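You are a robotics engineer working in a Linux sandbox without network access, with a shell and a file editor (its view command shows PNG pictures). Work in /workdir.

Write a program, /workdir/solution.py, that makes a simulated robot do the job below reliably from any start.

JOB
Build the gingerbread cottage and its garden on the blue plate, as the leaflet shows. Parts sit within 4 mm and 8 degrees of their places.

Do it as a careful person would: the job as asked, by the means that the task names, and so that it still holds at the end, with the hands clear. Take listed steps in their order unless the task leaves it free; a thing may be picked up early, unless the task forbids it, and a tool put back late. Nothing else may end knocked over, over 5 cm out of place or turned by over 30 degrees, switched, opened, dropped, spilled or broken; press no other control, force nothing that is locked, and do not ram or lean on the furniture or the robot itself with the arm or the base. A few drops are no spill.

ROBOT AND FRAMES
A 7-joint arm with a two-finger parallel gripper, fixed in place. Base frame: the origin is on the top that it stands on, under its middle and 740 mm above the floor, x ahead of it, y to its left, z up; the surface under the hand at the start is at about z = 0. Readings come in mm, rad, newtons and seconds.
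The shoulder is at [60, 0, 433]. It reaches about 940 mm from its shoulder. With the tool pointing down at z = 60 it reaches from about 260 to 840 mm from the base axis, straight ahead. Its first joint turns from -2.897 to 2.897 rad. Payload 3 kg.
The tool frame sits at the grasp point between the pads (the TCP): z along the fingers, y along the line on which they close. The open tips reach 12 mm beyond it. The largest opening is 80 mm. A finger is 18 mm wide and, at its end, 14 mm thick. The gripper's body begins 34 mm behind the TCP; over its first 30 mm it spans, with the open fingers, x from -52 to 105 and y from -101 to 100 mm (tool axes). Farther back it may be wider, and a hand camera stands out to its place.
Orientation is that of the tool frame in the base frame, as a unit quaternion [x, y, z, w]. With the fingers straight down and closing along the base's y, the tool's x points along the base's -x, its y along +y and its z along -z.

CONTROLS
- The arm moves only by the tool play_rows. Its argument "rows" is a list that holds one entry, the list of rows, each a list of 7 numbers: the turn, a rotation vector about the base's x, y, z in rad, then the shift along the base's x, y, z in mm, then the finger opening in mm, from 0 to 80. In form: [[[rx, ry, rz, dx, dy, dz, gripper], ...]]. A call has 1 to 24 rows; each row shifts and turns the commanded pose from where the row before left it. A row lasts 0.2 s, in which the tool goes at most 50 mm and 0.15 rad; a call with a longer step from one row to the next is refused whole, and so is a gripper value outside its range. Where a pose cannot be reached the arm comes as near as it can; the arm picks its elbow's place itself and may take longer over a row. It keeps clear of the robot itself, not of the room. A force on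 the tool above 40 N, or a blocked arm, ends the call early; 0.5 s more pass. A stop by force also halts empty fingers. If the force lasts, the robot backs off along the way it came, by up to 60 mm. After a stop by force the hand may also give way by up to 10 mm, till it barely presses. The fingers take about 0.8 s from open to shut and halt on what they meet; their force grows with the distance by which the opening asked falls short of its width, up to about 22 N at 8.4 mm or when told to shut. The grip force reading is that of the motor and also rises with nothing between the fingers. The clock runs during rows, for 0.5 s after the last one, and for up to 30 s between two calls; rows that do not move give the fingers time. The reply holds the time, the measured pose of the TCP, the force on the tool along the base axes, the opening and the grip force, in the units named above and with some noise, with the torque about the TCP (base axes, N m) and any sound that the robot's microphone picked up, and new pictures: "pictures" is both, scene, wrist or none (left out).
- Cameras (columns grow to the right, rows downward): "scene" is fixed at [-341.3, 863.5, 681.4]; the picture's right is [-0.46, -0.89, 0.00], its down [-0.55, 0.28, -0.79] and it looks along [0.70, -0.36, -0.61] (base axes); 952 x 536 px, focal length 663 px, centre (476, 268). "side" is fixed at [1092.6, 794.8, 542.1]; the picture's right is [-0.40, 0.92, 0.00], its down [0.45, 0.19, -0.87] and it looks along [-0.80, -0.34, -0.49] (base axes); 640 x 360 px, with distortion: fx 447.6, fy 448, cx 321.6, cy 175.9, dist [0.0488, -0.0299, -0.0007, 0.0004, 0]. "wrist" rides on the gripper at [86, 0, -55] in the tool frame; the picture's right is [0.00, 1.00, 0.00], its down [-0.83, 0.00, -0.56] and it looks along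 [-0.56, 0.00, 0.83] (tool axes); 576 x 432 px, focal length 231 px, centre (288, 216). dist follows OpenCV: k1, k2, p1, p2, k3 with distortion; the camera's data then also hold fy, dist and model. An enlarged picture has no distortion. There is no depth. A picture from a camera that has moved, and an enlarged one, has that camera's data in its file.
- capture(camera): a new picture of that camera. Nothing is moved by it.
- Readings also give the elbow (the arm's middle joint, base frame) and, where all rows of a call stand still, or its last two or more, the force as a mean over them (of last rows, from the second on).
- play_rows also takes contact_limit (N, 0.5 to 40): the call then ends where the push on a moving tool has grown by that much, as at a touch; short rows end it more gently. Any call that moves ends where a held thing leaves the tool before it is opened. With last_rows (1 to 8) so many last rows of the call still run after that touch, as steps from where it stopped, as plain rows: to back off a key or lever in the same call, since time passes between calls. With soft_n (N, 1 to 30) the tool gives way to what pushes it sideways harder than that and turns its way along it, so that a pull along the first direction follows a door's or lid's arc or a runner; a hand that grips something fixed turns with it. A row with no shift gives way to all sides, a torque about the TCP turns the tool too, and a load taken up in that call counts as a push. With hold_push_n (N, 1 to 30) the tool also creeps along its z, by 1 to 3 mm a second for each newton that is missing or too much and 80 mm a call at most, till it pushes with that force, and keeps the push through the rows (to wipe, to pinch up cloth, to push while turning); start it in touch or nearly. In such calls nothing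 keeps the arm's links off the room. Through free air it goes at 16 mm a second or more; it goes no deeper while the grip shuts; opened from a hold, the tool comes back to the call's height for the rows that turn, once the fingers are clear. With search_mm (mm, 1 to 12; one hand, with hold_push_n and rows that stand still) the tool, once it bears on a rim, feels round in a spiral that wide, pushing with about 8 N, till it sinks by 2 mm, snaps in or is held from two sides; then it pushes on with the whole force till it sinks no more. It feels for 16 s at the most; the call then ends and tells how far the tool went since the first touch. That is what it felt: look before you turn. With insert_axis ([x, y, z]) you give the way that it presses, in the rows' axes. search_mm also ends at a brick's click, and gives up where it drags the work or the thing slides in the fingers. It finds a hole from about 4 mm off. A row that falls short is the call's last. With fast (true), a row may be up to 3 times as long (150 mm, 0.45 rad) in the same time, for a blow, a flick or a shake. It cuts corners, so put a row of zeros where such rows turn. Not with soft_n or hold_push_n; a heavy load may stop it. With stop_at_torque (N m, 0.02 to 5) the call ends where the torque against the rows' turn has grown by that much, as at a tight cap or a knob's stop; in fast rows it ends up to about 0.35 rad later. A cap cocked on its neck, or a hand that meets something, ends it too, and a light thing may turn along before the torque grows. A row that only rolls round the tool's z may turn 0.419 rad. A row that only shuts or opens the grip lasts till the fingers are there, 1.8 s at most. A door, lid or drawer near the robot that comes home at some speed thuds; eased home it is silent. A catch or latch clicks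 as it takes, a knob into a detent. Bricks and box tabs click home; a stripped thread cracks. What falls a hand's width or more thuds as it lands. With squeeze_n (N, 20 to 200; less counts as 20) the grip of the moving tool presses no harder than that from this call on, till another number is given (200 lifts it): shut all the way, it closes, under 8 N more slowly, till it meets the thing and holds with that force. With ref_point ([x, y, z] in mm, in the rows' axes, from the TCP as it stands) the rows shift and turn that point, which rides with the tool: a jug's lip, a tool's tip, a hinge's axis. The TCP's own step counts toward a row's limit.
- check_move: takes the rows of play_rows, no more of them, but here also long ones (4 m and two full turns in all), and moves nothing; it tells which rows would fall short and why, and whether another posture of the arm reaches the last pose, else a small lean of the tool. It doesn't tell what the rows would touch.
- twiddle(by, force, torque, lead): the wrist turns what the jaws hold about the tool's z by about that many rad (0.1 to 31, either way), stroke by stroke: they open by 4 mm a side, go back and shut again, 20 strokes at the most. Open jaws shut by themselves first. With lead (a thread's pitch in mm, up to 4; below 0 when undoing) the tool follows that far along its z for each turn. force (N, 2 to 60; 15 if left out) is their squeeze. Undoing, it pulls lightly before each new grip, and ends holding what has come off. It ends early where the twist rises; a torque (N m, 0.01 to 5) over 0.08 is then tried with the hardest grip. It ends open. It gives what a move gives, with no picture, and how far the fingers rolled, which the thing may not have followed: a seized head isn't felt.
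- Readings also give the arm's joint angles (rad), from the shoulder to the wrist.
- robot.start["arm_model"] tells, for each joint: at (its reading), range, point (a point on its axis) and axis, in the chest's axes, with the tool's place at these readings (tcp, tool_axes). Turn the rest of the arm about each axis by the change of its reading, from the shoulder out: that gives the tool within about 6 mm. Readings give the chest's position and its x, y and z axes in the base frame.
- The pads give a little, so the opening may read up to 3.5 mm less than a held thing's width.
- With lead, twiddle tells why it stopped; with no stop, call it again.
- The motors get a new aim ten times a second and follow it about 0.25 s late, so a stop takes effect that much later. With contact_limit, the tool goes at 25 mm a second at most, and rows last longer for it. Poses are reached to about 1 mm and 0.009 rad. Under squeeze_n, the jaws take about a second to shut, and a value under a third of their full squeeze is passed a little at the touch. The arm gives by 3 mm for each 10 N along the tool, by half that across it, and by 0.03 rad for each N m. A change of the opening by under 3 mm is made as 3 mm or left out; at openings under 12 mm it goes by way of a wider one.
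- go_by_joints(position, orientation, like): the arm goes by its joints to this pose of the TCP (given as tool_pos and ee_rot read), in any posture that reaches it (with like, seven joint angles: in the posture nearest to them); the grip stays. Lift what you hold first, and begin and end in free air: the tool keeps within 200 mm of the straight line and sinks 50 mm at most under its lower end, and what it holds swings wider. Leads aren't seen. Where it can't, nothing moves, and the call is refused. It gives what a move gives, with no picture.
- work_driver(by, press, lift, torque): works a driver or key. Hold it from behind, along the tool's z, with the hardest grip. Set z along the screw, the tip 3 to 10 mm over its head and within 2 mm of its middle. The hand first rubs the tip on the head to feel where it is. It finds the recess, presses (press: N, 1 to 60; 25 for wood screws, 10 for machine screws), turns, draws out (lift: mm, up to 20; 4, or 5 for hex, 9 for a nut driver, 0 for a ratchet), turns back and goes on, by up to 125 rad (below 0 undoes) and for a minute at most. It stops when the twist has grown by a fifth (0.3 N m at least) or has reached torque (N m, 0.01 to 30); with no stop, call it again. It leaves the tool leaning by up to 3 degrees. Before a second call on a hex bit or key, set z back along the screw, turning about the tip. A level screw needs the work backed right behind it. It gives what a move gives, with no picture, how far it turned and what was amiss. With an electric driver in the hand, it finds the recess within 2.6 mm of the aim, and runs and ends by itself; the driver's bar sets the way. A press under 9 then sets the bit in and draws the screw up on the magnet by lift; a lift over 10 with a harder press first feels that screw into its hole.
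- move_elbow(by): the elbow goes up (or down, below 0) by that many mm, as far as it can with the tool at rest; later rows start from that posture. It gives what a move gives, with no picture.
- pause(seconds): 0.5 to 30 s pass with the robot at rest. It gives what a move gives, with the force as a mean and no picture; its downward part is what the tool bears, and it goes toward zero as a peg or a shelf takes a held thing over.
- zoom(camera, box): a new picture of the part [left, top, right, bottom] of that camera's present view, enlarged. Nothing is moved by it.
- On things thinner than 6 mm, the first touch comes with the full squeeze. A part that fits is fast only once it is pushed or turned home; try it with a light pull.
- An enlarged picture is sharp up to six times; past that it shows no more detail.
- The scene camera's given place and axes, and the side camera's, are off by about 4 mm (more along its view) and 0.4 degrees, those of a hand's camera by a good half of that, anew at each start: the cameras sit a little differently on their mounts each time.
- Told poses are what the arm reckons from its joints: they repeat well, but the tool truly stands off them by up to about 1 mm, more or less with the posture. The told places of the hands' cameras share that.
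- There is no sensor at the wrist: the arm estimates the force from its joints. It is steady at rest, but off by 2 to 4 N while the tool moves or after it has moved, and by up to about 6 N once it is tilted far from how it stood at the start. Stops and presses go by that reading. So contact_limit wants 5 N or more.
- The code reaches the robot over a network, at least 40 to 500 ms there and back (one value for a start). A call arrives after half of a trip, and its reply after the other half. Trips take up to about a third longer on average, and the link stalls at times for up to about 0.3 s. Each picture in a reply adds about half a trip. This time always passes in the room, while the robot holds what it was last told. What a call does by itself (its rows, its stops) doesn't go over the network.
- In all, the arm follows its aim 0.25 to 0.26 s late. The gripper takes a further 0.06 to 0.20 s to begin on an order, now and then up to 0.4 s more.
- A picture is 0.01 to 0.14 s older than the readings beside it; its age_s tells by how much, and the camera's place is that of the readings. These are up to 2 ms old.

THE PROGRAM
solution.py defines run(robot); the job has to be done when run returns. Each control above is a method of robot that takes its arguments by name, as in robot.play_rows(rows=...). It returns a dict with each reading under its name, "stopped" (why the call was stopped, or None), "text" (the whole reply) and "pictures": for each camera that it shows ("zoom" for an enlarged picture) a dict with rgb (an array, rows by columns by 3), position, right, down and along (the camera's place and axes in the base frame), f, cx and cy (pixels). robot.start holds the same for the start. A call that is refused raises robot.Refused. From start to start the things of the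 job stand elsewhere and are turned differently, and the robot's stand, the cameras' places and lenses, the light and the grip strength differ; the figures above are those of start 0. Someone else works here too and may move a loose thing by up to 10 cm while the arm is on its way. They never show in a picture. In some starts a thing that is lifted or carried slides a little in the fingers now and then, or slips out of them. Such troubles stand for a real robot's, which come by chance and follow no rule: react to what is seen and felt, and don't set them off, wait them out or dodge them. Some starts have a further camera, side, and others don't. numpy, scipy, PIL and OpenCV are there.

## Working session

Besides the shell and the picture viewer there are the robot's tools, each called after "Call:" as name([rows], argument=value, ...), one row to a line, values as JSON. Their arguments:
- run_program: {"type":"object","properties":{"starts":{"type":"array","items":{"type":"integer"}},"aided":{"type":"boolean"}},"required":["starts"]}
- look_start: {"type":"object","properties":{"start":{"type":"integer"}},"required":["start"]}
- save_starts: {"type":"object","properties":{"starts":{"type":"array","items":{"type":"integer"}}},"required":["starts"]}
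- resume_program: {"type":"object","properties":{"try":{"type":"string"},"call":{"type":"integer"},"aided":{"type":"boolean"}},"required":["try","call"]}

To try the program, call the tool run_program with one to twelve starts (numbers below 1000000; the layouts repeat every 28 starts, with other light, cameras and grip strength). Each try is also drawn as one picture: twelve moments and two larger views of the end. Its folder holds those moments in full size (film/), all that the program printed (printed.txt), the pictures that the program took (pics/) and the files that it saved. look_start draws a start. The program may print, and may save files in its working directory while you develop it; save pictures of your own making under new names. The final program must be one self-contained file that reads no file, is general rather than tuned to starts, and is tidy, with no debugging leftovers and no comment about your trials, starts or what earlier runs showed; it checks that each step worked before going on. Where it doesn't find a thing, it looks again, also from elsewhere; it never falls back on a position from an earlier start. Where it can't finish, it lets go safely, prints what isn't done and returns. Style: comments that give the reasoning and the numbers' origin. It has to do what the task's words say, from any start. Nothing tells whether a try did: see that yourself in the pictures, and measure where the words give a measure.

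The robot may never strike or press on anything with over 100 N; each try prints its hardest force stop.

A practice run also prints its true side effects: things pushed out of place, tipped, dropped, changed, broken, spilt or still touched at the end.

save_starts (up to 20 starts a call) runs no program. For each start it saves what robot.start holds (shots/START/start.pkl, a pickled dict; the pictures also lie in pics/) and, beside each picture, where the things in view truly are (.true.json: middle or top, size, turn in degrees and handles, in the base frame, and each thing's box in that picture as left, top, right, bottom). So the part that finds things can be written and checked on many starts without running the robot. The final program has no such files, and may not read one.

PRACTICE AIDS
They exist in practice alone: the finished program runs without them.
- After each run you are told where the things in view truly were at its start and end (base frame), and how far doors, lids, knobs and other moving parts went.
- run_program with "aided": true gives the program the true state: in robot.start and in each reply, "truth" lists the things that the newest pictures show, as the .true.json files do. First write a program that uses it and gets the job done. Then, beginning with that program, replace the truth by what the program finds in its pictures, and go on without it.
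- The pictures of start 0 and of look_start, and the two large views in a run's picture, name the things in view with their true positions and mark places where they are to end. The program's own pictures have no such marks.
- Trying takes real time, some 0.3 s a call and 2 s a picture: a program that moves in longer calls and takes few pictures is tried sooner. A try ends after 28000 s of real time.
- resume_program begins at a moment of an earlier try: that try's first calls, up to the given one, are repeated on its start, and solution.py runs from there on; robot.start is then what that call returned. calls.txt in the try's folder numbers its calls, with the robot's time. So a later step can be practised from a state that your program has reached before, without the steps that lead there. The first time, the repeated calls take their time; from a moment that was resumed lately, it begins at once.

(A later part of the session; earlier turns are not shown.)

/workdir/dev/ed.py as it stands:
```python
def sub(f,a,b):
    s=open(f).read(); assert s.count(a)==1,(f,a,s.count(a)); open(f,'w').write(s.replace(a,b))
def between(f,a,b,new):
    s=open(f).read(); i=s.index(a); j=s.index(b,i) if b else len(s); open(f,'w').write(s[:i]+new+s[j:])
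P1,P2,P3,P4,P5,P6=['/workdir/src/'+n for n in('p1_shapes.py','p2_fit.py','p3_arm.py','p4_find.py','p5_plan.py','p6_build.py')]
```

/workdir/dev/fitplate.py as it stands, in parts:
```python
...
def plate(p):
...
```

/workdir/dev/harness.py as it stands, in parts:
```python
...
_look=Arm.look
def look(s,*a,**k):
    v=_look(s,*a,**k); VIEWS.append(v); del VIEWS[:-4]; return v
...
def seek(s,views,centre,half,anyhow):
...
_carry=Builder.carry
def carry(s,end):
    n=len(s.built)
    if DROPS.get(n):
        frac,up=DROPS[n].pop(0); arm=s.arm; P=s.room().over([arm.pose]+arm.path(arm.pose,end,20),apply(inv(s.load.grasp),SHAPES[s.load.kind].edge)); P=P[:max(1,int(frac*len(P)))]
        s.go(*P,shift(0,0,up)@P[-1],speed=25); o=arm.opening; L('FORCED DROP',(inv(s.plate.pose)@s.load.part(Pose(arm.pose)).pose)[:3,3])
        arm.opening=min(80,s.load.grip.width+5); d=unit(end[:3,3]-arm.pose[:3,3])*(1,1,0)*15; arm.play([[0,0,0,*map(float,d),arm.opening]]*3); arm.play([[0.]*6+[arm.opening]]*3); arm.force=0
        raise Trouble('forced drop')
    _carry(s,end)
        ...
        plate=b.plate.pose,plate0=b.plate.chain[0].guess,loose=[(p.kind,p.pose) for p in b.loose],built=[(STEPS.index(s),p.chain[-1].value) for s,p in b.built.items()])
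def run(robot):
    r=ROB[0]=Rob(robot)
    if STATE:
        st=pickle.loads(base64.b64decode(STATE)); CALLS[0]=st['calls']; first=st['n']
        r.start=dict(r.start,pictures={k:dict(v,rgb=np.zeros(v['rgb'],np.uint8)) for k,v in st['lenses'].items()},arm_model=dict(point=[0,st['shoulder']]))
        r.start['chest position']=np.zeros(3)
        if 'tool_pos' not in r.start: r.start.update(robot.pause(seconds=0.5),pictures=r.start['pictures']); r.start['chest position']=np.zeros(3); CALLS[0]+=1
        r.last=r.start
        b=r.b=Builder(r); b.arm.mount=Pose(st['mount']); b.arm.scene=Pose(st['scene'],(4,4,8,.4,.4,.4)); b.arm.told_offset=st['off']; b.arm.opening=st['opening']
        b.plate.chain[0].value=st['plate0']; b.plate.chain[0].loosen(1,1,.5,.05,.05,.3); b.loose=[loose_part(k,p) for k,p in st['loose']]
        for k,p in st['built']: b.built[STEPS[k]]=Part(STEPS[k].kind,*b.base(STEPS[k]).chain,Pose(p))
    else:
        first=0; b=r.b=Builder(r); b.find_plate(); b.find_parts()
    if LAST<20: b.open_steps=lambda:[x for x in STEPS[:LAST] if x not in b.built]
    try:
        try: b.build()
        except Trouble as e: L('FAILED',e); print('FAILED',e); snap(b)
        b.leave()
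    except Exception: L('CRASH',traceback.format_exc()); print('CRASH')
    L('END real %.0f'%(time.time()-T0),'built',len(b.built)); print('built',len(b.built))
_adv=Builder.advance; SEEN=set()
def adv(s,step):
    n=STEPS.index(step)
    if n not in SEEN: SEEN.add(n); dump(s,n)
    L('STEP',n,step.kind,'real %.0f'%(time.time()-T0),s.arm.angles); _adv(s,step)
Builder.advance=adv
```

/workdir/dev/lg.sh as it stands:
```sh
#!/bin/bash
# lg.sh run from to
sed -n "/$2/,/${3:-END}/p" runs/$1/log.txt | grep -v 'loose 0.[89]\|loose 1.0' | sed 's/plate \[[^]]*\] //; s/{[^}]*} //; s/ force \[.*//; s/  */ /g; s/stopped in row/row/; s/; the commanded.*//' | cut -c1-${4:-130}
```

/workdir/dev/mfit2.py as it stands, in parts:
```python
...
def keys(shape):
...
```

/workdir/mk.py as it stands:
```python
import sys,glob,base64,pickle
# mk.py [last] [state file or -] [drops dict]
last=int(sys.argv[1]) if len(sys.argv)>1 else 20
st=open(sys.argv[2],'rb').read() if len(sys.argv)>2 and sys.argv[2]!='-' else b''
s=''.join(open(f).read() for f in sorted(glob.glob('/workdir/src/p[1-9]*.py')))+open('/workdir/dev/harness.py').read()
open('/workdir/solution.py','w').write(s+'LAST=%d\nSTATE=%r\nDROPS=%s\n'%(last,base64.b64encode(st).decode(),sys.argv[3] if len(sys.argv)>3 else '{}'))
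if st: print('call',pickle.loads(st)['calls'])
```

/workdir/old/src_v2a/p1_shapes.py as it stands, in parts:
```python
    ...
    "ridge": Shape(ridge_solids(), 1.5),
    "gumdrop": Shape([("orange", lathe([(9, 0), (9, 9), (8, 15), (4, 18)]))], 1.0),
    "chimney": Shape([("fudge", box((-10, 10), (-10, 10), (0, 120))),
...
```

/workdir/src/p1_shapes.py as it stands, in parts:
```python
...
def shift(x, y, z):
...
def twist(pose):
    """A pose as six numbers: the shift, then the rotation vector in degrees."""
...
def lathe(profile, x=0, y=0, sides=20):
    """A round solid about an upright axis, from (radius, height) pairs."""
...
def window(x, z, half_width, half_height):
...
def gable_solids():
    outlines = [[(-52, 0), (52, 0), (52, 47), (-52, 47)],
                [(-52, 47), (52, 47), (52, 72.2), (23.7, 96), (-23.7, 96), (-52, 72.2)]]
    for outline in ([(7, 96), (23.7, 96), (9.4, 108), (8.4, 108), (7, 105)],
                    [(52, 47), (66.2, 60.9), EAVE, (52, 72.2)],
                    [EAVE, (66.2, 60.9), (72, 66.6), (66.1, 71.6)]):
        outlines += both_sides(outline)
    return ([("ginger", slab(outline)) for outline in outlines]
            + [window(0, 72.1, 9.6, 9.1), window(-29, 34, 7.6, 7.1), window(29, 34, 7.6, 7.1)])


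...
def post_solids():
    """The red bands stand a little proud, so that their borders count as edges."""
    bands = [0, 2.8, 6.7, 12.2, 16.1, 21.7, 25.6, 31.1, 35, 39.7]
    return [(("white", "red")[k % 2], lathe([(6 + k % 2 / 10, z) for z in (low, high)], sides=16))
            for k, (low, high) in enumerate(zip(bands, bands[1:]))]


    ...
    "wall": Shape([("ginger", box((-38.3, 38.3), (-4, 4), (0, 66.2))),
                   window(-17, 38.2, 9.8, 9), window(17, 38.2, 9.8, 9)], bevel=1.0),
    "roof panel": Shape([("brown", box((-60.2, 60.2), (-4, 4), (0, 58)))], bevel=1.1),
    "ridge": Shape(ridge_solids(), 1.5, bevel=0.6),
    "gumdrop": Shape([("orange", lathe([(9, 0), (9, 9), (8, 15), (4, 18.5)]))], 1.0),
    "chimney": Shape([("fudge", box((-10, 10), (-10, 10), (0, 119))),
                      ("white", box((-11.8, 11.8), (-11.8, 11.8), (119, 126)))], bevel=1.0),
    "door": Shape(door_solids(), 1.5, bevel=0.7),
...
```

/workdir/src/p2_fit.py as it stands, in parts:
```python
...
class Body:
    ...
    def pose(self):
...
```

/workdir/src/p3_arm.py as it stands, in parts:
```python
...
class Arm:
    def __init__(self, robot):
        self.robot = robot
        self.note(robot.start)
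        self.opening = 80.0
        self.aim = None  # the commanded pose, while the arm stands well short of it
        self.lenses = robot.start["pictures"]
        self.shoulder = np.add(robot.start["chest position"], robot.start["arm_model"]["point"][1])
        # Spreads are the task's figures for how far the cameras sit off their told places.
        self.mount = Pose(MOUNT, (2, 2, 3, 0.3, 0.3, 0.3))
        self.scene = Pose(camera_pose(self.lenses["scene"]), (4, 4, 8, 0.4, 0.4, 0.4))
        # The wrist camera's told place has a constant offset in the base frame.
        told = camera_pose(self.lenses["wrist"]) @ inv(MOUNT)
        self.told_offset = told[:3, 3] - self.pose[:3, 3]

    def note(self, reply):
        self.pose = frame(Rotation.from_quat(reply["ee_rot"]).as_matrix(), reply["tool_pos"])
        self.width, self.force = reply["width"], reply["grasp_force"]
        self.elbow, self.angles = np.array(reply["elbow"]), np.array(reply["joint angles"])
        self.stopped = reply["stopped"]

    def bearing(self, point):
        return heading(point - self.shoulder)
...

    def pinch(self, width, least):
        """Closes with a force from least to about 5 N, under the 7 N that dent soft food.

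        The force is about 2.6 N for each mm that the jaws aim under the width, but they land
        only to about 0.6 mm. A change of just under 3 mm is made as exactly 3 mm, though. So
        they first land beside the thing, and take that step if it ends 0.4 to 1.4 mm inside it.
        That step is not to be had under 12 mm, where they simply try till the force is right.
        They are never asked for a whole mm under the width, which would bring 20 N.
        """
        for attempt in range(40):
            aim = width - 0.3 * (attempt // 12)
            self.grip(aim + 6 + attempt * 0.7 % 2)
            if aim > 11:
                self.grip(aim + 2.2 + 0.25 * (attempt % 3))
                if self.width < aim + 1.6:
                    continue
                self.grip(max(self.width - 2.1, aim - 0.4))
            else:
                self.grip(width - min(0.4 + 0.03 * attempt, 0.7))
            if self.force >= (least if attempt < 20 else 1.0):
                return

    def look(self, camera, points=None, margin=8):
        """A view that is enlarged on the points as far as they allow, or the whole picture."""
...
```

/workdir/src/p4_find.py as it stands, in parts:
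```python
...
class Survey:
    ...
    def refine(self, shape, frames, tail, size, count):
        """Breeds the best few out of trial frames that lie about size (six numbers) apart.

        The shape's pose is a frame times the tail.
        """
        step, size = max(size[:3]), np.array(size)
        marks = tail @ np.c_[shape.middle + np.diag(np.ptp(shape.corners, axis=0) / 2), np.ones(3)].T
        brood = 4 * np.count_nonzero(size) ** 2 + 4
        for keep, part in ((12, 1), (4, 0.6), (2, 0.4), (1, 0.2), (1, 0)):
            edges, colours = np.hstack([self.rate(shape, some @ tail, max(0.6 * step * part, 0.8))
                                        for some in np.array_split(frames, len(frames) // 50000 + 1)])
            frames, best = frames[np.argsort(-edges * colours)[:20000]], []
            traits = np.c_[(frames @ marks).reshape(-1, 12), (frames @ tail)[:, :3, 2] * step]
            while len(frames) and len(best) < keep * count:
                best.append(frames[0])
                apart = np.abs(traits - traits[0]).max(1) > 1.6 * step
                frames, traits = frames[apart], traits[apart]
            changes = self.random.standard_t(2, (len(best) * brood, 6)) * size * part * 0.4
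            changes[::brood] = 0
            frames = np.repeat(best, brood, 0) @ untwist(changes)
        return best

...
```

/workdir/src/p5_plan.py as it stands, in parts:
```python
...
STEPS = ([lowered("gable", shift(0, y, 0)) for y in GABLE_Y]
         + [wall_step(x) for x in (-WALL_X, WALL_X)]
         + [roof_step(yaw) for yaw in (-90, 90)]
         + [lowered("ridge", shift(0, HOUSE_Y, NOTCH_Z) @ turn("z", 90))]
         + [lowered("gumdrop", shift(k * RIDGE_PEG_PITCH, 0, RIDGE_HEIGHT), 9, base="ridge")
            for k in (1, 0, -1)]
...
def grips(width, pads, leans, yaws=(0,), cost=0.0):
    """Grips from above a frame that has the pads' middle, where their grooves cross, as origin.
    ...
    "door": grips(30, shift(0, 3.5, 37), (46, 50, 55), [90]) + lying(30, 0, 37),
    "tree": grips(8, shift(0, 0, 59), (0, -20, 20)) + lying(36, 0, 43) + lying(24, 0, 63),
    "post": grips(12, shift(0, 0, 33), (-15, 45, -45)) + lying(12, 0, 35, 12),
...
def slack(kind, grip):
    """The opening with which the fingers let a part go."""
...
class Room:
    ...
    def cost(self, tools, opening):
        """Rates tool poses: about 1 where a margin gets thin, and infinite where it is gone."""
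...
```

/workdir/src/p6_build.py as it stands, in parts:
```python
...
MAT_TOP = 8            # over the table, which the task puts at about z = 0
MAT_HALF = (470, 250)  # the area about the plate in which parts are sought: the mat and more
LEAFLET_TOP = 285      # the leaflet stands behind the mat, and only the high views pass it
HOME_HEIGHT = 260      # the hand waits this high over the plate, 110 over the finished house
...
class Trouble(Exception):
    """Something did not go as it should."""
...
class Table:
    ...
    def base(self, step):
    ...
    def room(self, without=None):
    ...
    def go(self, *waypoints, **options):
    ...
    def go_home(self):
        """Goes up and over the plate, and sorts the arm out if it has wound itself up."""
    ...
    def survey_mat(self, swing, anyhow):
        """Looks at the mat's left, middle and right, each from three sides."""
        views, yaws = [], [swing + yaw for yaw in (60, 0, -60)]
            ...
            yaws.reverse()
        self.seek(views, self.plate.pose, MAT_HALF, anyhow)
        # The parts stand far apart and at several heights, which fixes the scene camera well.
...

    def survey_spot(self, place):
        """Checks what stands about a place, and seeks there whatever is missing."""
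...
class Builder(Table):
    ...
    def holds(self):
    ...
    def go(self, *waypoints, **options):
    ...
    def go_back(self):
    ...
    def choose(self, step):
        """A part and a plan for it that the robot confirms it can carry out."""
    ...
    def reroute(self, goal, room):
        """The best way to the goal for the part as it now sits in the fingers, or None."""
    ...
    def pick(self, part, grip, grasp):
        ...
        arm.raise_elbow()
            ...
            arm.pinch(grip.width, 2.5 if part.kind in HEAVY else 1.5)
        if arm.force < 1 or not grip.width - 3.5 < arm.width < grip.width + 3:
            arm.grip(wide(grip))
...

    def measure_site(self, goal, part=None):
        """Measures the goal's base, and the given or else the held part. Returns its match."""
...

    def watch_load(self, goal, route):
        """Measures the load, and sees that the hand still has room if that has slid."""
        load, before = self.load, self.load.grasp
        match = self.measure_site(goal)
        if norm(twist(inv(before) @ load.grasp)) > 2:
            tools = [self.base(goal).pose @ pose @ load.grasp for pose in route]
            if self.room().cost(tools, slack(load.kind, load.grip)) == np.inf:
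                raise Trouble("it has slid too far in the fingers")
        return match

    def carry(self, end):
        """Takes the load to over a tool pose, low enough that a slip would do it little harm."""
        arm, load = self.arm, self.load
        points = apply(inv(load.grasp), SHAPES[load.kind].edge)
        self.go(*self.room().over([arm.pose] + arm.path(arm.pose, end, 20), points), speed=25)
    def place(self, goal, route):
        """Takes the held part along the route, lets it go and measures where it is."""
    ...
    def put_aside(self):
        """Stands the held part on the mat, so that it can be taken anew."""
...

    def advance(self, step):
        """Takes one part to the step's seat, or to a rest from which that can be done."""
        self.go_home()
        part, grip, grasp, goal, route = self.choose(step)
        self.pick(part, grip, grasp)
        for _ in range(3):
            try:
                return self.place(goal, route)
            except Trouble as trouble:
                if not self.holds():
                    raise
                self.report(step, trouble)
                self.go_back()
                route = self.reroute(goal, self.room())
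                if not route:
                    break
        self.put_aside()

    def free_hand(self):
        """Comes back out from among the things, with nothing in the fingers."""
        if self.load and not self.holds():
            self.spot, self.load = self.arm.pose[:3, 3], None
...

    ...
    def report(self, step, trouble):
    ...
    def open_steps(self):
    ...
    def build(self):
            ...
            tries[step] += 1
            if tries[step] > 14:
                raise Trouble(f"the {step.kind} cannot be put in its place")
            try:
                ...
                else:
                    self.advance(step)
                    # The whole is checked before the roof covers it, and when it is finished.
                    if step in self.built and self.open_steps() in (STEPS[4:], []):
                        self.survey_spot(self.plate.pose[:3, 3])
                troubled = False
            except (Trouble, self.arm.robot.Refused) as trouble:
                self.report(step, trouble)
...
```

```bash
cd /workdir/dev; cat > t2.py <<'E'
from ed import *
sub(P1,'''    bands = [0, 2.8, 6.7, 12.2, 16.1, 21.7, 25.6, 31.1, 35, 39.7]
    return [(("white", "red")[k % 2], lathe([(6 + k % 2 / 10, z) for z in (low, high)], sides=16))
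''','''    bands = [0, 3.5, 7.4, 12.9, 16.8, 22.4, 26.3, 31.8, 35.7, 40]
    return [(("white", "red")[k % 2], lathe([(5.7 + k % 2 / 10, z) for z in (low, high)], sides=16))
''')
sub(P1,'window(0, 72.1, 9.6, 9.1), window(-29, 34, 7.6, 7.1), window(29, 34, 7.6, 7.1)','window(0, 71.5, 9.6, 9.1), window(-29, 33.4, 7.6, 7.1), window(29, 33.4, 7.6, 7.1)')
sub(P1,'window(-17, 38.2, 9.8, 9), window(17, 38.2, 9.8, 9)','window(-17, 37.5, 9.8, 9), window(17, 37.5, 9.8, 9)')
sub(P1,'(0, 58)))], bevel=1.1)','(0, 58)))], bevel=0.8)')
sub(P1,'(8, 15), (4, 18.5)','(8, 15), (4, 18)')
sub(P1,'(119, 126)))], bevel=1.0)','(119, 126)))], bevel=1.2)')
between(P3,'    def pinch(','    def look(','''    def pinch(self, width, least):
        """Closes with a force from about least to 5 N, under the 7 N that dent soft food.

        The force is about 3 N for each mm that the jaws aim inside the part. It jumps to 20 N
        if they aim 1.5 mm inside it, or are asked for 1 mm. They move by whole mm, and by 3 at
        least. So they first stop beside the part, and a slight further order makes them take
        that least step. Under 10 mm their aim moves twice as far, so that they land on places
        2 mm apart, which shift with each landing there. They land beside a biscuit till one of
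        these places lies about 1 mm inside it.
        """
        for attempt in range(48):
            self.grip(width + 6)
            if width > 10:
                aim = width - 0.3 * (attempt // 16)
                self.grip(aim + 2.2 + 0.25 * (attempt % 3))
                if self.width > aim + 1.6:
                    self.grip(max(self.width - 2.1, aim - 0.4))
            else:
                self.grip(width - 0.3 if 0.6 < (width - 2 * self.width) % 2 < 1.5 else 9)
            if self.force > max(1.0, least * (1 - attempt / 48)):
                return

''')
sub(P3,'''        self.robot = robot
        self.note(robot.start)
''','''        self.robot, self.heard_crash = robot, False
        self.note(robot.start)
''')
sub(P3,'''        self.stopped = reply["stopped"]
''','''        self.stopped = reply["stopped"]
        self.heard_crash |= "crash" in reply["text"]
''')
sub(P4,'''        marks = tail @ np.c_[shape.middle + np.diag(np.ptp(shape.corners, axis=0) / 2), np.ones(3)].T
''','''        extent = np.ptp(shape.corners, axis=0) * (bool(size[5]), bool(size[5]), 1)
        marks = tail @ np.c_[shape.middle + np.diag(extent / 2), np.ones(3)].T
''')
sub(P5,'''    "tree": grips(8, shift''','''    "tree": grips(8.2, shift''')
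sub(P6,'''MAT_HALF = (470, 250)  # the area about the plate in which parts are sought: the mat and more
''','''MAT_Y, MAT_HALF = -15, (440, 190)  # the mat in the plate's frame, with 10 to spare
''')
sub(P6,'self.seek(views, self.plate.pose, MAT_HALF, anyhow)','self.seek(views, self.plate.pose @ shift(0, MAT_Y, 0), MAT_HALF, anyhow)')
sub(P6,'''        if arm.force < 1 or not grip''','''        if arm.heard_crash or arm.force < 1 or not grip''')
between(P6,'    def watch_load(','    def carry(','''    def watch_load(self, goal, route):
        """Measures the load. If that has slid, the hand takes it back to where it should be."""
        arm, load, before = self.arm, self.load, self.load.grasp
        match = self.measure_site(goal)
        if match < 0.4 and goal in STEPS:
            raise Trouble("it is not seen in the fingers")
        if norm(twist(inv(before) @ load.grasp)) > 2:
            tools = [self.base(goal).pose @ pose @ load.grasp for pose in route]
            if self.room().cost(tools, slack(load.kind, load.grip)) == np.inf:
                raise Trouble("it has slid too far in the fingers")
            self.go(arm.pose @ inv(before) @ load.grasp, speed=10)
        return match

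''')
between(P6,'    def advance(','    def free_hand(','''    def advance(self, step):
        """Takes a part to the step's seat, or to a rest on the way. Tells if all went smoothly."""
        self.go_home()
        part, grip, grasp, goal, route = self.choose(step)
        self.pick(part, grip, grasp)
        for attempt in range(3):
            try:
                self.place(goal, route)
                return attempt == 0
            except Trouble as trouble:
                if not self.holds():
                    raise
                self.report(step, trouble)
                self.go_back()
                route = self.reroute(goal, self.room())
                if not route:
                    break
        self.put_aside()
        return False

''')
sub(P6,'''                else:
                    self.advance(step)
                    # The whole is checked before the roof covers it, and when it is finished.
                    if step in self.built and self.open_steps() in (STEPS[4:], []):
                        self.survey_spot(self.plate.pose[:3, 3])
''','''                # The whole is checked after a hitch, before the roof covers it, and at the end.
                elif not self.advance(step) or self.open_steps() in (STEPS[4:], []):
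                    self.survey_spot(self.plate.pose[:3, 3])
''')
sub(P6,'''            if tries[step] > 14:
''','''            if self.arm.heard_crash:
                raise Trouble("a part was heard to break")
            if tries[step] > 14:
''')
open('/workdir/src/p7_run.py','w').write('''

def run(robot):
    builder = Builder(robot)
    for stages in ([builder.find_plate, builder.find_parts, builder.build], [builder.leave]):
        try:
            for stage in stages:
                stage()
        except (Trouble, robot.Refused) as trouble:
            print(f"Stopped: {trouble}")
    left = builder.open_steps()
    print("Not done: " + ", ".join(step.kind for step in left) if left else "All is built.")
''')
sub('/workdir/dev/harness.py',"s.arm.angles); _adv(s,step)","s.arm.angles); return _adv(s,step)")
sub('/workdir/dev/harness.py',"r.start['chest position']=np.zeros(3)\n        if","r.start['chest position']=np.zeros(3); r.start.setdefault('text','')\n        if")
E
python3 t2.py; export OMP_NUM_THREADS=1; python3 teval.py held,built,loose '032_*'; python3 -c "
import pickle; s=pickle.load(open('../shots/3/start.pkl','rb')); print(s.keys()); print(s['text'][:300])"
```

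```text
held  gable   n 15 match 0.94/0.88 move 0.0/1.0 turn 0.0/0.4 mean [ 0.   0.1 -0. ] | slid n12 err 2.1/5.0 tilt 0.5/1.7
held  wall    n 12 match 0.93/0.86 move 0.6/2.3 turn 0.1/0.5 mean [0.1 0.7 0.1] | slid n36 err 1.7/4.7 tilt 0.5/2.4
held  roof pa n 21 match 0.95/0.86 move 0.0/0.9 turn 0.0/0.6 mean [ 0.   0.1 -0. ] | slid n3 err 0.8/1.3 tilt 0.1/0.5
held  ridge   n 12 match 0.92/0.89 move 0.0/1.4 turn 0.0/0.3 mean [-0.2  0.2  0. ] 
held  gumdrop n 32 match 0.98/0.88 move 0.0/2.0 turn 0.0/1.1 mean [-0.1 -0.  -0.1] | slid n4 err 0.8/1.1 tilt 0.4/0.5
held  chimney n  4 match 0.83/0.76 move 1.2/2.4 turn 0.4/0.5 mean [-0.4  1.2  0.1] | slid n9 err 1.8/3.8 tilt 0.3/1.2
held  door    n 16 match 0.91/0.70 move 0.0/1.5 turn 0.0/0.8 mean [ 0.2 -0.2 -0.1] 
held  tree    n 22 match 0.92/0.27 move 0.0/1.9 turn 0.0/1.8 mean [ 0.1 -0.4 -0.3] | slid n8 err 1.7/4.3 tilt 0.8/1.5
held  post    n 24 match 0.94/0.85 move 1.1/2.8 turn 0.9/7.2 mean [ 0.1  0.5 -1.2] 
built gable   n  8 match 0.95/0.94 move 0.6/0.9 turn 0.4/0.5 mean [0.1 0.2 0. ] 
built wall    n  8 match 0.97/0.91 move 0.7/1.1 turn 0.5/1.5 mean [0.  0.4 0.1] 
built roof pa n  8 match 0.98/0.94 move 0.6/1.2 turn 0.3/0.6 mean [-0.1  0.2 -0.2] 
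built ridge   n  4 match 0.93/0.91 move 0.5/0.8 turn 0.2/0.3 mean [-0.3  0.1 -0. ] 
built gumdrop n 12 match 1.00/0.99 move 0.4/0.9 turn 0.3/0.8 mean [ 0.  -0.1 -0.2] 
built chimney n  4 match 0.89/0.87 move 0.5/0.8 turn 0.4/0.5 mean [ 0.2 -0.1 -0.1] 
built door    n  4 match 0.97/0.72 move 0.6/1.9 turn 0.7/1.0 mean [-0.9  0.1  0.3] 
built tree    n  8 match 0.90/0.25 move 0.9/1.2 turn 0.6/0.9 mean [ 0.1  0.  -0.1] 
built post    n  6 match 0.96/0.91 move 1.1/1.7 turn 0.5/2.7 mean [ 0.  -0.5  0.3] 
loose gable   n 24 match 0.97/0.91 move 0.3/1.3 turn 0.1/0.5 mean [ 0.1  0.1 -0. ] | slid n3 err 5.6/5.7 tilt 1.9/1.9
loose wall    n 22 match 0.98/0.90 move 0.6/2.7 turn 0.1/0.5 mean [ 0.2 -0.1 -0. ] | slid n2 err 2.8/3.0 tilt 0.1/0.1
loose roof pa n 25 match 0.97/0.83 move 0.3/1.3 turn 0.1/0.2 mean [-0.2 -0.1 -0. ] | slid n2 err 3.2/3.3 tilt 0.0/0.1
loose ridge   n 12 match 0.93/0.91 move 0.4/1.2 turn 0.1/0.3 mean [ 0.  0. -0.] 
loose gumdrop n 35 match 1.00/0.00 move 0.3/1.8 turn 0.0/0.0 mean [-0.1  0.   0. ] | slid n2 err 3.3/3.6 tilt 0.0/0.0
loose chimney n 12 match 0.89/0.84 move 0.5/1.2 turn 0.3/0.9 mean [-0.2 -0.1 -0. ] 
loose door    n 12 match 0.96/0.83 move 0.2/1.3 turn 0.2/1.4 mean [-0. -0. -0.] 
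loose tree    n 45 match 0.91/0.63 move 0.5/1.4 turn 0.3/2.0 mean [ 0.2 -0.   0. ] 
loose post    n 26 match 0.98/0.22 move 0.8/2.4 turn 0.1/2.8 mean [-0.  -0.5 -0.1] | slid n1 err 2.1/2.1 tilt 0.1/0.1
t 0.2 bad: [('s1:0552', 0), ('s1:0556', 0), ('s25:0217', 0), ('s25:0246', 0), ('s25:0383', 1), ('s3:0139', 1), ('s3:0141', 0), ('s3:0143', 0), ('s3:0166', 3), ('s3:0175', 2), ('s3:0183', 4), ('s3:0297', 3), ('s3:0305', 2), ('s6:0676', 13), ('s6:0680', 13)]
dict_keys(['stopped', 'text', 'clock', 'tool_pos', 'ee_rot', 'wrist_force', 'ft_torque', 'width', 'grasp_force', 'joint angles', 'elbow', 'chest position', 'chest axes', 'pictures', 'arm_model'])
clock: 0.0
tool_pos: [30.1, 424.8, 323.1]
ee_rot: [0.0, 1.0, 0.0, 0.0]
wrist_force: [0.0, 0.0, 0.0]
ft_torque: [0.0, 0.0, 0.0]
width: 80.0
grasp_force: 0.0
joint angles: [1.018, -0.244, 0.637, 2.599, 0.211, 0.75, 1.484]
elbow: [12.0, 16.0, 756.1]
chest position: [-0.0, -0.0, 432.8]
chest axes: [[1.0
```

```bash
cd /workdir/dev; python3 - <<'E'
from ed import *
sub(P6,'''                # The whole is checked after a hitch, before the roof covers it, and at the end.
                elif not self.advance(step) or self.open_steps() in (STEPS[4:], []):
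                    self.survey_spot(self.plate.pose[:3, 3])
''','''                else:
                    smooth = self.advance(step)
                    # The whole is checked after a hitch, before the roof covers it, and at the end.
                    if not smooth or step in self.built and self.open_steps() in (STEPS[4:], []):
                        self.survey_spot(self.plate.pose[:3, 3])
''')
E
export OMP_NUM_THREADS=1; python3 teval.py held '03[12]_*' post >/dev/null; python3 - <<'E'
import pickle,numpy as np
np.set_printoptions(suppress=True,precision=1,linewidth=200)
R=pickle.load(open('eval.pkl','rb')); o=[]
for r in R:
    d=r['dbg']; o.append('%s %.1f %.2f>%.2f %s'%(r['f'][2:].replace('start','').replace('/m',':'),d[1][0]-d[0][0],d[0][1],d[1][1],d[2][[0,2,4]]))
n=(len(o)+2)//3
for i in range(n): print(' | '.join('%-46s'%x for x in o[i::n]))
E
```

```text
1_25:0586 10.5 0.80>0.98 [0.2 0.7 0.4]         | 1_3:1346 12.4 0.70>0.96 [-0.1  2.2  0.6]       | 2_1:0747 6.5 0.76>0.97 [-0.5  1.2 -1.9]       
1_25:0590 10.7 0.75>0.95 [0.2 0.7 0.4]         | 1_3:1350 11.9 0.69>0.96 [ 0.5  1.6 -0. ]       | 2_1:0751 6.5 0.67>0.93 [-0.8  1.4 -1.8]       
1_25:0594 8.1 0.81>0.96 [-0.   0.8 -0.2]       | 1_3:1356 11.1 0.65>0.96 [0.1 1.9 0. ]          | 2_1:0755 6.0 0.68>0.95 [-0.9  1.4 -1.5]       
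1_25:0616 0.2 0.91>0.98 [0.4 0.3 0. ]          | 1_3:1376 1.8 0.96>0.96 [ 0.5  0.1 -0.4]        | 2_1:0777 6.2 0.78>0.98 [-0.2  0.9  0.7]       
1_25:0620 0.8 0.88>0.88 [-0.4  0.3  1.3]       | 1_3:1380 1.7 0.98>0.94 [ 0.7 -0.1 -0.3]        | 2_1:0781 5.6 0.76>0.92 [-0.2  0.9  0.7]       
1_25:0625 0.2 0.80>0.95 [-0.4  0.5  0.3]       | 1_3:1385 2.2 0.96>0.93 [-0.   0.4  0.9]        | 2_1:0785 6.4 0.75>0.97 [-0.5  0.8 -3.1]       
1_25:0758 2.6 0.84>0.87 [-0.3  0.1 -0.5]       | 1_3:1405 2.8 0.90>0.94 [-0.6  0.8  0.4]        | 2_1:0794 6.3 0.71>0.99 [-0.2  0.5 -3.7]       
1_25:0762 3.1 0.93>0.97 [-0.3  0.1 -0.3]       | 1_3:1409 3.5 0.88>0.98 [-0.6  0.9  0.2]        | 2_1:0798 7.2 0.62>0.92 [-0.5  0.7 -3.4]       
1_25:0766 0.3 0.98>0.97 [ 0.5 -0.3 -0.5]       | 1_3:1413 3.1 0.84>0.97 [-0.4  0.8  0.2]        | 2_1:0802 6.2 0.63>0.94 [-0.6  0.9 -7.2]       
1_25:0788 9.3 0.63>1.00 [ 1.5  1.3 -4. ]       | 1_3:1434 1.8 0.98>0.99 [-1.   0.9 -0.4]        | 2_25:0624 2.2 0.78>0.82 [-0.6  0.1  1.3]      
1_25:0796 9.6 0.61>1.00 [ 1.1  1.8 -3.7]       | 1_3:1438 2.2 0.97>0.99 [-1.2  1.  -0.4]        | 2_25:0628 2.9 0.81>0.84 [-0.5  0.2  1.2]      
1_25:0804 9.1 0.65>1.00 [ 1.   1.8 -3.7]       | 1_3:1442 0.0 0.98>1.00 [-1.1  1.   0.1]        | 2_25:0632 1.3 0.85>0.84 [-0.8  0.4  0.1]      
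1_25:0813 4.5 0.70>0.84 [ 0.9  0.9 -2.2]       | 2_1:0701 10.3 0.49>0.97 [ 1.3  0.4 -0.9]       | 2_25:0773 11.6 0.69>0.90 [-0.2  1.1  0.9]     
1_25:0817 6.5 0.70>0.86 [ 1.   0.8 -2.3]       | 2_1:0705 9.0 0.53>0.93 [ 1.7  0.1 -1.2]        | 2_25:0777 11.5 0.70>0.91 [-0.   1.   0.8]     
1_25:0822 6.3 0.71>0.86 [ 1.1  0.8 -2.3]       | 2_1:0709 8.1 0.50>0.91 [ 1.6  0.1 -4. ]        | 2_25:0781 9.0 0.70>0.94 [0.2 0.9 0.2]         
1_25:0842 1.0 0.99>0.99 [ 0.9 -0.5 -0.6]       | 2_1:0730 8.1 0.73>0.99 [-0.1  0.9  0. ]        | 2_25:0802 1.2 0.86>0.90 [ 0.  -0.2 -0.5]      
1_25:0846 1.8 0.95>0.95 [ 0.1 -0.3 -0.2]       | 2_1:0734 5.2 0.72>0.97 [ 2.7 -1.3 -3. ]        | 2_25:0806 0.5 0.95>0.97 [ 0.4 -0.5  0. ]      
1_25:0850 -0.0 0.94>0.95 [ 0.4 -0.3  0.6]      | 2_1:0738 6.4 0.70>0.97 [-0.8  1.4 -1.6]        | 2_25:0810 2.3 0.87>0.89 [ 0.1 -0.1  0.7]      
```

```bash
cd /workdir; python3 mk.py; python3 -c "import ast;ast.parse(open('solution.py').read())"
```

```text
(no output)
```

Call:
run_program(starts=[1,3,25,5], aided=true)

```text
start 1: the program ran to its end; ended at 1398 s after 1135 calls; force stops 0; side effects: none; picture: runs/036_start1/film.png
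truly, at the start (base frame, mm): cottage plate middle [277.0, 450.0, 28.0], turned -179.0 degrees; gingerbread gable middle [512.0, 409.0, 67.0], turned -179.0 degrees; gingerbread gable middle [513.0, 359.0, 67.0], turned -179.0 degrees; gingerbread wall middle [510.0, 509.0, 46.0], turned -179.0 degrees; gingerbread wall middle [511.0, 459.0, 46.0], turned -179.0 degrees; gingerbread roof panel middle [42.0, 400.0, 42.0], turned -179.0 degrees; gingerbread roof panel middle [43.0, 350.0, 42.0], turned -179.0 degrees; wafer ridge middle [273.0, 610.0, 23.0], turned -89.0 degrees; orange gumdrop middle [104.0, 581.0, 17.0], turned -179.0 degrees; orange gumdrop middle [49.0, 580.0, 17.0], turned -179.0 degrees; orange gumdrop middle [-6.0, 579.0, 17.0], turned -179.0 degrees; biscuit door middle [41.0, 500.0, 39.0], turned -179.0 degrees; biscuit tree middle [76.0, 451.0, 53.0], turned -179.0 degrees; biscuit tree middle [8.0, 449.0, 53.0], turned -179.0 degrees; fudge chimney middle [-82.0, 358.0, 71.0], turned -179.0 degrees; peppermint post middle [614.0, 591.0, 28.0], turned -179.0 degrees
truly, at the end (base frame, mm): cottage plate middle [277.0, 450.0, 28.0], turned -179.0 degrees; gingerbread gable middle [276.0, 477.0, 70.0], turned -179.0 degrees; gingerbread gable middle [278.0, 391.0, 70.0], turned -179.0 degrees; gingerbread wall middle [232.0, 433.0, 49.0], turned 91.0 degrees; gingerbread wall middle [320.0, 435.0, 49.0], turned 91.0 degrees; gingerbread roof panel middle [236.0, 433.0, 103.0], turned 91.0 degrees; gingerbread roof panel middle [318.0, 434.0, 103.0], turned 91.0 degrees; wafer ridge middle [278.0, 434.0, 127.0], turned -179.0 degrees; orange gumdrop middle [277.0, 469.0, 141.0], turned -178.0 degrees; orange gumdrop middle [279.0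, 398.0, 141.0], turned -178.0 degrees; orange gumdrop middle [278.0, 433.0, 141.0], turned -178.0 degrees; biscuit door middle [276.0, 491.0, 42.0], turned -179.0 degrees; biscuit tree middle [178.0, 398.0, 56.0], turned -179.0 degrees; biscuit tree middle [377.0, 412.0, 56.0], turned -179.0 degrees; fudge chimney middle [248.0, 358.0, 79.0], turned -179.0 degrees; peppermint post middle [200.0, 542.0, 36.0], turned 32.0 degrees
built 20

start 3: the program ran to its end; ended at 1157 s after 808 calls; force stops 0; side effects: ginger ridge broken; picture: runs/036_start3/film.png
truly, at the start (base frame, mm): cottage plate middle [349.0, 449.0, 28.0], turned 180.0 degrees; gingerbread gable middle [583.0, 403.0, 67.0], turned 180.0 degrees; gingerbread gable middle [583.0, 353.0, 67.0], turned 180.0 degrees; gingerbread wall middle [584.0, 503.0, 46.0], turned 180.0 degrees; gingerbread wall middle [584.0, 453.0, 46.0], turned 180.0 degrees; gingerbread roof panel middle [113.0, 405.0, 42.0], turned 180.0 degrees; gingerbread roof panel middle [113.0, 355.0, 42.0], turned 180.0 degrees; wafer ridge middle [349.0, 609.0, 23.0], turned -90.0 degrees; orange gumdrop middle [179.0, 585.0, 17.0], turned 180.0 degrees; orange gumdrop middle [124.0, 585.0, 17.0], turned 180.0 degrees; orange gumdrop middle [69.0, 585.0, 17.0], turned 180.0 degrees; biscuit door middle [114.0, 505.0, 39.0], turned 180.0 degrees; biscuit tree middle [148.0, 455.0, 53.0], turned 180.0 degrees; biscuit tree middle [80.0, 455.0, 53.0], turned 180.0 degrees; fudge chimney middle [-12.0, 366.0, 71.0], turned 180.0 degrees; peppermint post middle [689.0, 582.0, 28.0], turned 180.0 degrees
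truly, at the end (base frame, mm): cottage plate middle [349.0, 449.0, 28.0], turned 180.0 degrees; gingerbread gable middle [349.0, 477.0, 70.0], turned 180.0 degrees; gingerbread gable middle [348.0, 389.0, 70.0], turned 179.0 degrees; gingerbread wall middle [305.0, 433.0, 49.0], turned -90.0 degrees; gingerbread wall middle [392.0, 433.0, 49.0], turned 90.0 degrees; gingerbread roof panel middle [307.0, 434.0, 103.0], turned 90.0 degrees; gingerbread roof panel middle [389.0, 431.0, 103.0], turned 90.0 degrees; wafer ridge middle [-11358.0, 10546.0, -60726.0], turned 179.0 degrees; orange gumdrop middle [188.0, 378.0, 17.0], turned 85.0 degrees; orange gumdrop middle [197.0, 477.0, 17.0], turned -95.0 degrees; orange gumdrop middle [281.0, 435.0, 25.0], turned 66.0 degrees; biscuit door middle [349.0, 490.0, 42.0], turned 180.0 degrees; biscuit tree middle [449.0, 408.0, 56.0], turned 179.0 degrees; biscuit tree middle [242.0, 399.0, 58.0], turned 180.0 degrees; fudge chimney middle [318.0, 357.0, 79.0], turned -180.0 degrees; peppermint post middle [274.0, 542.0, 36.0], turned 140.0 degrees
T 8 it is not where it was; FAILED a part was heard to break
built 18

start 25: the program ran to its end; ended at 1161 s after 810 calls; force stops 0; side effects: none; picture: runs/036_start25/film.png
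truly, at the start (base frame, mm): cottage plate middle [574.0, 78.0, 28.0], turned 135.0 degrees; gingerbread gable middle [707.0, -121.0, 67.0], turned 135.0 degrees; gingerbread gable middle [672.0, -156.0, 67.0], turned 135.0 degrees; gingerbread wall middle [778.0, -50.0, 46.0], turned 135.0 degrees; gingerbread wall middle [743.0, -85.0, 46.0], turned 135.0 degrees; gingerbread roof panel middle [376.0, 213.0, 42.0], turned 135.0 degrees; gingerbread roof panel middle [341.0, 178.0, 42.0], turned 135.0 degrees; wafer ridge middle [688.0, 191.0, 23.0], turned -135.0 degrees; orange gumdrop middle [550.0, 294.0, 17.0], turned 135.0 degrees; orange gumdrop middle [511.0, 333.0, 17.0], turned 135.0 degrees; orange gumdrop middle [473.0, 372.0, 17.0], turned 135.0 degrees; biscuit door middle [447.0, 283.0, 39.0], turned 135.0 degrees; biscuit tree middle [436.0, 224.0, 53.0], turned 135.0 degrees; biscuit tree middle [388.0, 272.0, 53.0], turned 135.0 degrees; fudge chimney middle [260.0, 274.0, 71.0], turned 135.0 degrees; peppermint post middle [909.0, -68.0, 28.0], turned 135.0 degrees
truly, at the end (base frame, mm): cottage plate middle [574.0, 78.0, 28.0], turned 135.0 degrees; gingerbread gable middle [593.0, 97.0, 70.0], turned 135.0 degrees; gingerbread gable middle [532.0, 36.0, 70.0], turned 135.0 degrees; gingerbread wall middle [531.0, 98.0, 49.0], turned -135.0 degrees; gingerbread wall middle [594.0, 35.0, 49.0], turned 45.0 degrees; gingerbread roof panel middle [534.0, 96.0, 103.0], turned 45.0 degrees; gingerbread roof panel middle [592.0, 38.0, 103.0], turned 45.0 degrees; wafer ridge middle [564.0, 67.0, 127.0], turned 135.0 degrees; orange gumdrop middle [590.0, 93.0, 141.0], turned 139.0 degrees; orange gumdrop middle [564.0, 67.0, 141.0], turned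 139.0 degrees; orange gumdrop middle [539.0, 42.0, 141.0], turned 140.0 degrees; biscuit door middle [603.0, 106.0, 42.0], turned 134.0 degrees; biscuit tree middle [616.0, -21.0, 56.0], turned 135.0 degrees; biscuit tree middle [468.0, 113.0, 56.0], turned 135.0 degrees; fudge chimney middle [488.0, 34.0, 79.0], turned 135.0 degrees; peppermint post middle [586.0, 197.0, 36.0], turned 120.0 degrees
T 1 it did not go in; built 20

start 5: the program ran to its end; ended at 1580 s after 1052 calls; force stops 0; side effects: none; picture: runs/036_start5/film.png
truly, at the start (base frame, mm): cottage plate middle [274.0, 464.0, 28.0], turned 180.0 degrees; gingerbread gable middle [509.0, 417.0, 67.0], turned 180.0 degrees; gingerbread gable middle [509.0, 367.0, 67.0], turned 180.0 degrees; gingerbread wall middle [509.0, 517.0, 46.0], turned 180.0 degrees; gingerbread wall middle [509.0, 467.0, 46.0], turned 180.0 degrees; gingerbread roof panel middle [39.0, 420.0, 42.0], turned 180.0 degrees; gingerbread roof panel middle [39.0, 370.0, 42.0], turned 180.0 degrees; wafer ridge middle [275.0, 624.0, 23.0], turned -90.0 degrees; orange gumdrop middle [105.0, 599.0, 17.0], turned 180.0 degrees; orange gumdrop middle [50.0, 600.0, 17.0], turned 180.0 degrees; orange gumdrop middle [-5.0, 600.0, 17.0], turned 180.0 degrees; biscuit door middle [39.0, 520.0, 39.0], turned 180.0 degrees; biscuit tree middle [73.0, 470.0, 53.0], turned 180.0 degrees; biscuit tree middle [5.0, 470.0, 53.0], turned 180.0 degrees; fudge chimney middle [-86.0, 380.0, 71.0], turned 180.0 degrees; peppermint post middle [615.0, 597.0, 28.0], turned 180.0 degrees
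truly, at the end (base frame, mm): cottage plate middle [274.0, 464.0, 28.0], turned 180.0 degrees; gingerbread gable middle [275.0, 490.0, 70.0], turned -180.0 degrees; gingerbread gable middle [274.0, 404.0, 70.0], turned 180.0 degrees; gingerbread wall middle [428.0, 527.0, 25.0], turned 155.0 degrees; gingerbread wall middle [319.0, 447.0, 49.0], turned 90.0 degrees; gingerbread roof panel middle [39.0, 420.0, 42.0], turned 180.0 degrees; gingerbread roof panel middle [39.0, 370.0, 42.0], turned 180.0 degrees; wafer ridge middle [275.0, 624.0, 23.0], turned -90.0 degrees; orange gumdrop middle [105.0, 599.0, 17.0], turned 180.0 degrees; orange gumdrop middle [50.0, 600.0, 17.0], turned 180.0 degrees; orange gumdrop middle [-5.0, 600.0, 17.0], turned 180.0 degrees; biscuit door middle [39.0, 520.0, 39.0], turned 180.0 degrees; biscuit tree middle [73.0, 470.0, 53.0], turned 180.0 degrees; biscuit tree middle [5.0, 470.0, 53.0], turned 180.0 degrees; fudge chimney middle [-86.0, 380.0, 71.0], turned 180.0 degrees; peppermint post middle [615.0, 597.0, 28.0], turned 180.0 degrees
T 3 it is not seen in the finger; T 3 none was found; T 3 none was found; T 3 none was found; T 3 none was found; T 3 none was found; T 3 none was found; FAILED the wall cannot be put in its place
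built 3
```

```bash
cd /workdir; grep -n 'crash' runs/036_start3/log.txt; dev/lg.sh 036_start3 'STEP 16' 'END' 170 | head -50; echo; dev/lg.sh 036_start5 'STEP 2' 'END' 190 | head -48
```

```text
260:776 1102 TEXT ['the forearm leant on something, up to 13 N', 'heard: crash, thud']
672 934 STEP 16 post real 1215 [ 0.4 1.2 0.8 1.5 -0.8 1.2 -2.6]
674 944 ELBOW go_by_joints None [ 0.2 0.3 0.8 2.3 -0.4 0.7 -0.5] [ 1. 0.2 0. 2.3 -0. 0.6 -0.8]
675 944 plan g0 seat 1.7s
683 958 grip 0 -> 10.6 16.3
689 969 held 0.86 1.00 sl [-0. -0.3] part [-0. -0. -0.5 0. 0. -0. ] ERR! [371. 40. -65.] tilt 0/0 gain 0.0
693 973 held 0.85 0.99 sl [-0.1 -0.3] part [-0. 0. -0.5 -0. 0. 0. ] ERR! [370. 39. -26.] tilt 0/0 gain 0.2
694 977 move err [ 0.2 -0.5 0.7] [0.1 0.2 0.1] w 10.6 16.5
697 977 held 0.90 0.98 sl [ 0.1 -0.1] part [-0. -0. -0.5 0. 0.1 -0. ] ERR! [370. 40. -10.] tilt 0/0 gain -0.1
698 980 grip 20 -> 20.5 0.0
702 982 built 0.89 0.96 sl [ 0. -0.3] part [ 0.1 0.3 -1. -0.6 0.3 -0. ] ERR! [370. 40. -8.] tilt 0/1
702 982 STEP 17 post real 1280 [ 0.6 1. 0.6 1.6 -0.6 1. -2.9]
705 990 plan g1 seat 1.9s
713 1006 grip 0 -> 10.6 18.1
719 1015 held 0.92 1.00 sl [0.1 0. ] part [-0.1 -0.2 -0.2 -0.1 -0.5 -0.2] ERR [-0. -0. -1.] tilt 0/1 gain 3.4
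723 1020 held 0.88 0.99 sl [-0.2 0.1] part [-0.1 -0.2 -0.2 -0.1 -0.5 -0.2] ERR [-1. -1. -1.] tilt 0/0 gain -0.4
724 1024 move err [-0.8 -0.8 0.2] [ 0.2 0.1 -0.2] w 10.6 18.3
727 1024 held 0.89 0.97 sl [-0. -0.] part [-0.1 -0.2 -0.2 -0.1 -0.5 -0.2] ERR [ 0. -1. -1.] tilt 0/0 gain -0.2
728 1027 grip 20 -> 20.5 0.1
732 1029 built 0.91 0.93 sl [-0. -0.1] part [ 0.1 -0.1 0. 0.2 0.6 0. ] ERR [ 0. -1. -1.] tilt 0/1
732 1029 STEP 18 stem real 1345 [ 1.8 0.8 -0.4 2. -1.1 0.6 -0.6]
734 1035 plan g0 seat 2.2s
744 1051 pinch 3 25.5 21.4 19.3/3.0
749 1058 held 0.88 0.96 sl [ 0.1 -0. ] part [0. 0. 0.4 0. 0. 0. ] gain 0.2
753 1063 held 0.94 0.96 sl [0.2 0.1] part [0. 0. 0.4 0. 0. 0. ] gain 0.4
754 1067 move err [-0.1 0.3 -0.2] [-0.1 0.2 0.1] w 19.3 3.0
757 1067 held 0.92 0.97 sl [-0. -0.2] part [0. 0. 0.4 0. 0. 0. ] gain 0.5
758 1070 grip 27.45 -> 27.4 0.1
762 1072 built 0.88 1.00 sl [ 0.1 -0.2] part [-0.1 -0.1 0.3 -0.1 0. -0. ] 
762 1072 STEP 19 cap real 1397 [ 1.7 0.7 -0.3 2.1 -0.8 0.6 -0.7]
764 1078 plan g2 seat 1.8s
774 1095 pinch 3 41.4/0.4 37.5 35.2/1.9
776 1102 TEXT ['the forearm leant on something, up to 13 N', 'heard: crash, thud']
780 1107 held 0.86 0.77 sl [0.1 0.2] part [-0. 0. 0.2 -0. 0.2 -0. ] gain 1.6
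784 1113 held 0.89 0.96 sl [0.1 0.1] part [ 0.8 0. -0.6 0. -1.2 -0. ] gain 3.6
785 1116 move err [-0.2 -0.1 -0.2] [-0.2 0.2 0.1] w 35.0 1.0
788 1116 held 0.90 0.97 sl [0.3 0. ] part [ 1.4 0. -1.5 0.1 -1.6 -0. ] gain 5.3
789 1119 grip 43.1 -> 43.0 0.1
793 1121 built 0.95 1.00 sl [0.4 0. ] part [0.4 0.1 0.7 0.4 0.5 0. ] 
795 1130 ELBOW go_by_joints None [ 1.8 0.3 -0.8 2.3 0.3 0.7 -1. ] [ 1. 0.2 0. 2.3 -0. 0.7 -0.8]
805 1140 review dropped unbuilt [12, 6] rac 0.87 0/0 rac 0.85 1/0 roo 0.98 0/0 roo 0.96 1/0 rid 0.40 0/1 chi 0.85 1/1 tre 0.84 7/11 tre 0.93 1/1
805 1140 seek 0 missing ['ridge'] 8s
805 1140 FAILED a part was heard to break
808 1157 END real 1539 built 18

201 268 STEP 2 wall real 318 [ 1.1 0.4 0.1 2.3 -0.1 0.4 -1.9]
203 273 plan g0 seat 0.5s
240 320 pinch 30 9.9 9.9 9.9 9.7 7.9/1.2 9.9 9.7 7.9/2.0 9.9 9.7 7.9/1.1 9.9 9.9 9.5 7.9/2.3
245 326 held 0.91 0.88 sl [-0.4 0.1] part [ 0. -0. 0.1 0. -0.4 -0. ] ERR [ 0. -1. -3.] tilt 0/0 gain 0.9
249 330 held 0.91 0.88 sl [ 0. -0.1] part [ 0. 0. 0.1 0. -0.4 -0. ] ERR! [ 1. -1. -3.] tilt 0/0 gain 2.8
253 333 held 0.91 0.96 sl [-0. -0.1] part [ 1. 0.1 1.8 -0.3 2. -0.2] ERR [ 0. 1. -2.] tilt 0/2 gain 6.9
258 336 held 0.93 0.96 sl [ 0. -0.] part [ 0.9 0.1 3.3 -0.4 0.9 0.1] ERR [ 1. -0. -1.] tilt 2/1 gain 5.1
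262 339 held 0.93 0.88 sl [ 0.1 -0.5] part [ 0.9 0.1 3.3 -0.4 0.9 0.1] ERR [ 0. 0. -1.] tilt 1/0 gain 2.4
263 342 move err [ 0.7 -0.9 0.7] [-0.2 0.2 0.1] w 7.9 1.6
266 342 held 0.93 0.96 sl [0.2 0.3] part [ 0.9 0.1 3.3 -0.4 0.9 0.1] ERR [ 1. 0. -1.] tilt 0/0 gain -1.5
267 344 grip 16 -> 15.8 0.1
271 346 built 0.91 0.96 sl [0.5 0.3] part [ 0.4 -0.5 0.1 -0.9 0.8 0.1] ERR [ 1. 1. -1.] tilt 0/1
271 346 STEP 3 wall real 405 [ 1.1 0.5 0. 2.4 0.7 0.1 -1.2]
273 349 plan g0 seat 0.6s
300 384 pinch 20 9.9 9.7 7.9/1.8 9.9 9.7 7.9/1.3 9.9 9.9 9.5 7.9/2.2
306 392 held 0.89 0.19 sl [ 1. -0.] part [ 0.5 0. -1. 0. -0.1 0. ] ERR! [ 90. -1. -139.] tilt 0/0 gain 1.9
306 392 TROUBLE wall it is not seen in the fingers [ 44.9 15.2 192.5]
309 396 grip 15.7 -> 16.1 0.1
320 406 review dropped unbuilt [] roo 0.96 0/0 rid 0.93 0/0 tre 0.88 0/0 rac 0.84 0/0 gab 0.95 1/0 gab 0.93 0/0 wal 0.97 1/1
320 406 seek 0 missing ['wall'] 7s
351 447 seek 0 missing ['wall'] 13s
382 493 seek 0 missing ['wall'] 12s
413 538 seek 0 missing ['wall'] 14s
413 538 STEP 3 wall real 615 [ 1.8 0.1 -0. 2.4 0. 0.7 1.6]
414 558 TROUBLE wall none was found [ -0.4 -0.7 243.7]
426 568 review dropped unbuilt [] roo 0.94 0/0 roo 0.94 0/0 rid 0.92 0/0 tre 0.87 0/0 rac 0.85 0/0 gab 0.96 0/0 gab 0.93 0/0 wal 0.96 0/0
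426 568 seek 0 missing ['wall'] 7s
457 608 seek 0 missing ['wall'] 16s
488 658 seek 0 missing ['wall'] 15s
519 706 seek 0 missing ['wall'] 15s
519 706 STEP 3 wall real 791 [ 1.9 0.1 -0. 2.4 0. 0.7 1.6]
520 727 TROUBLE wall none was found [ -0.4 -0.1 243.6]
532 736 review dropped unbuilt [] roo 0.91 0/0 roo 0.95 0/0 rid 0.92 0/0 tre 0.88 0/0 rac 0.85 0/0 gab 0.94 0/0 gab 0.92 0/0 wal 0.95 0/0
532 736 seek 0 missing ['wall'] 7s
563 777 seek 0 missing ['wall'] 14s
594 825 seek 0 missing ['wall'] 18s
625 876 seek 0 missing ['wall'] 16s
625 876 STEP 3 wall real 977 [ 1.9 0.1 -0.1 2.4 0. 0.7 1.6]
626 898 TROUBLE wall none was found [ 0.3 0. 244.4]
638 907 review dropped unbuilt [] roo 0.92 0/0 roo 0.98 0/0 rid 0.93 0/0 tre 0.87 0/0 rac 0.86 0/0 gab 0.96 0/0 gab 0.93 0/0 wal 0.95 0/0
638 907 seek 0 missing ['wall'] 7s
669 948 seek 0 missing ['wall'] 15s
700 997 seek 0 missing ['wall'] 15s
731 1045 seek 0 missing ['wall'] 15s
731 1045 STEP 3 wall real 1168 [ 1.8 0.1 0. 2.4 -0. 0.7 1.6]
732 1066 TROUBLE wall none was found [ -0.8 0.4 244. ]
744 1075 review dropped unbuilt [] roo 0.89 0/0 roo 0.97 0/0 rid 0.92 0/0 tre 0.88 0/0 rac 0.86 0/0 gab 0.96 0/0 gab 0.94 0/0 wal 0.97 0/0
744 1075 seek 0 missing ['wall'] 8s
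```

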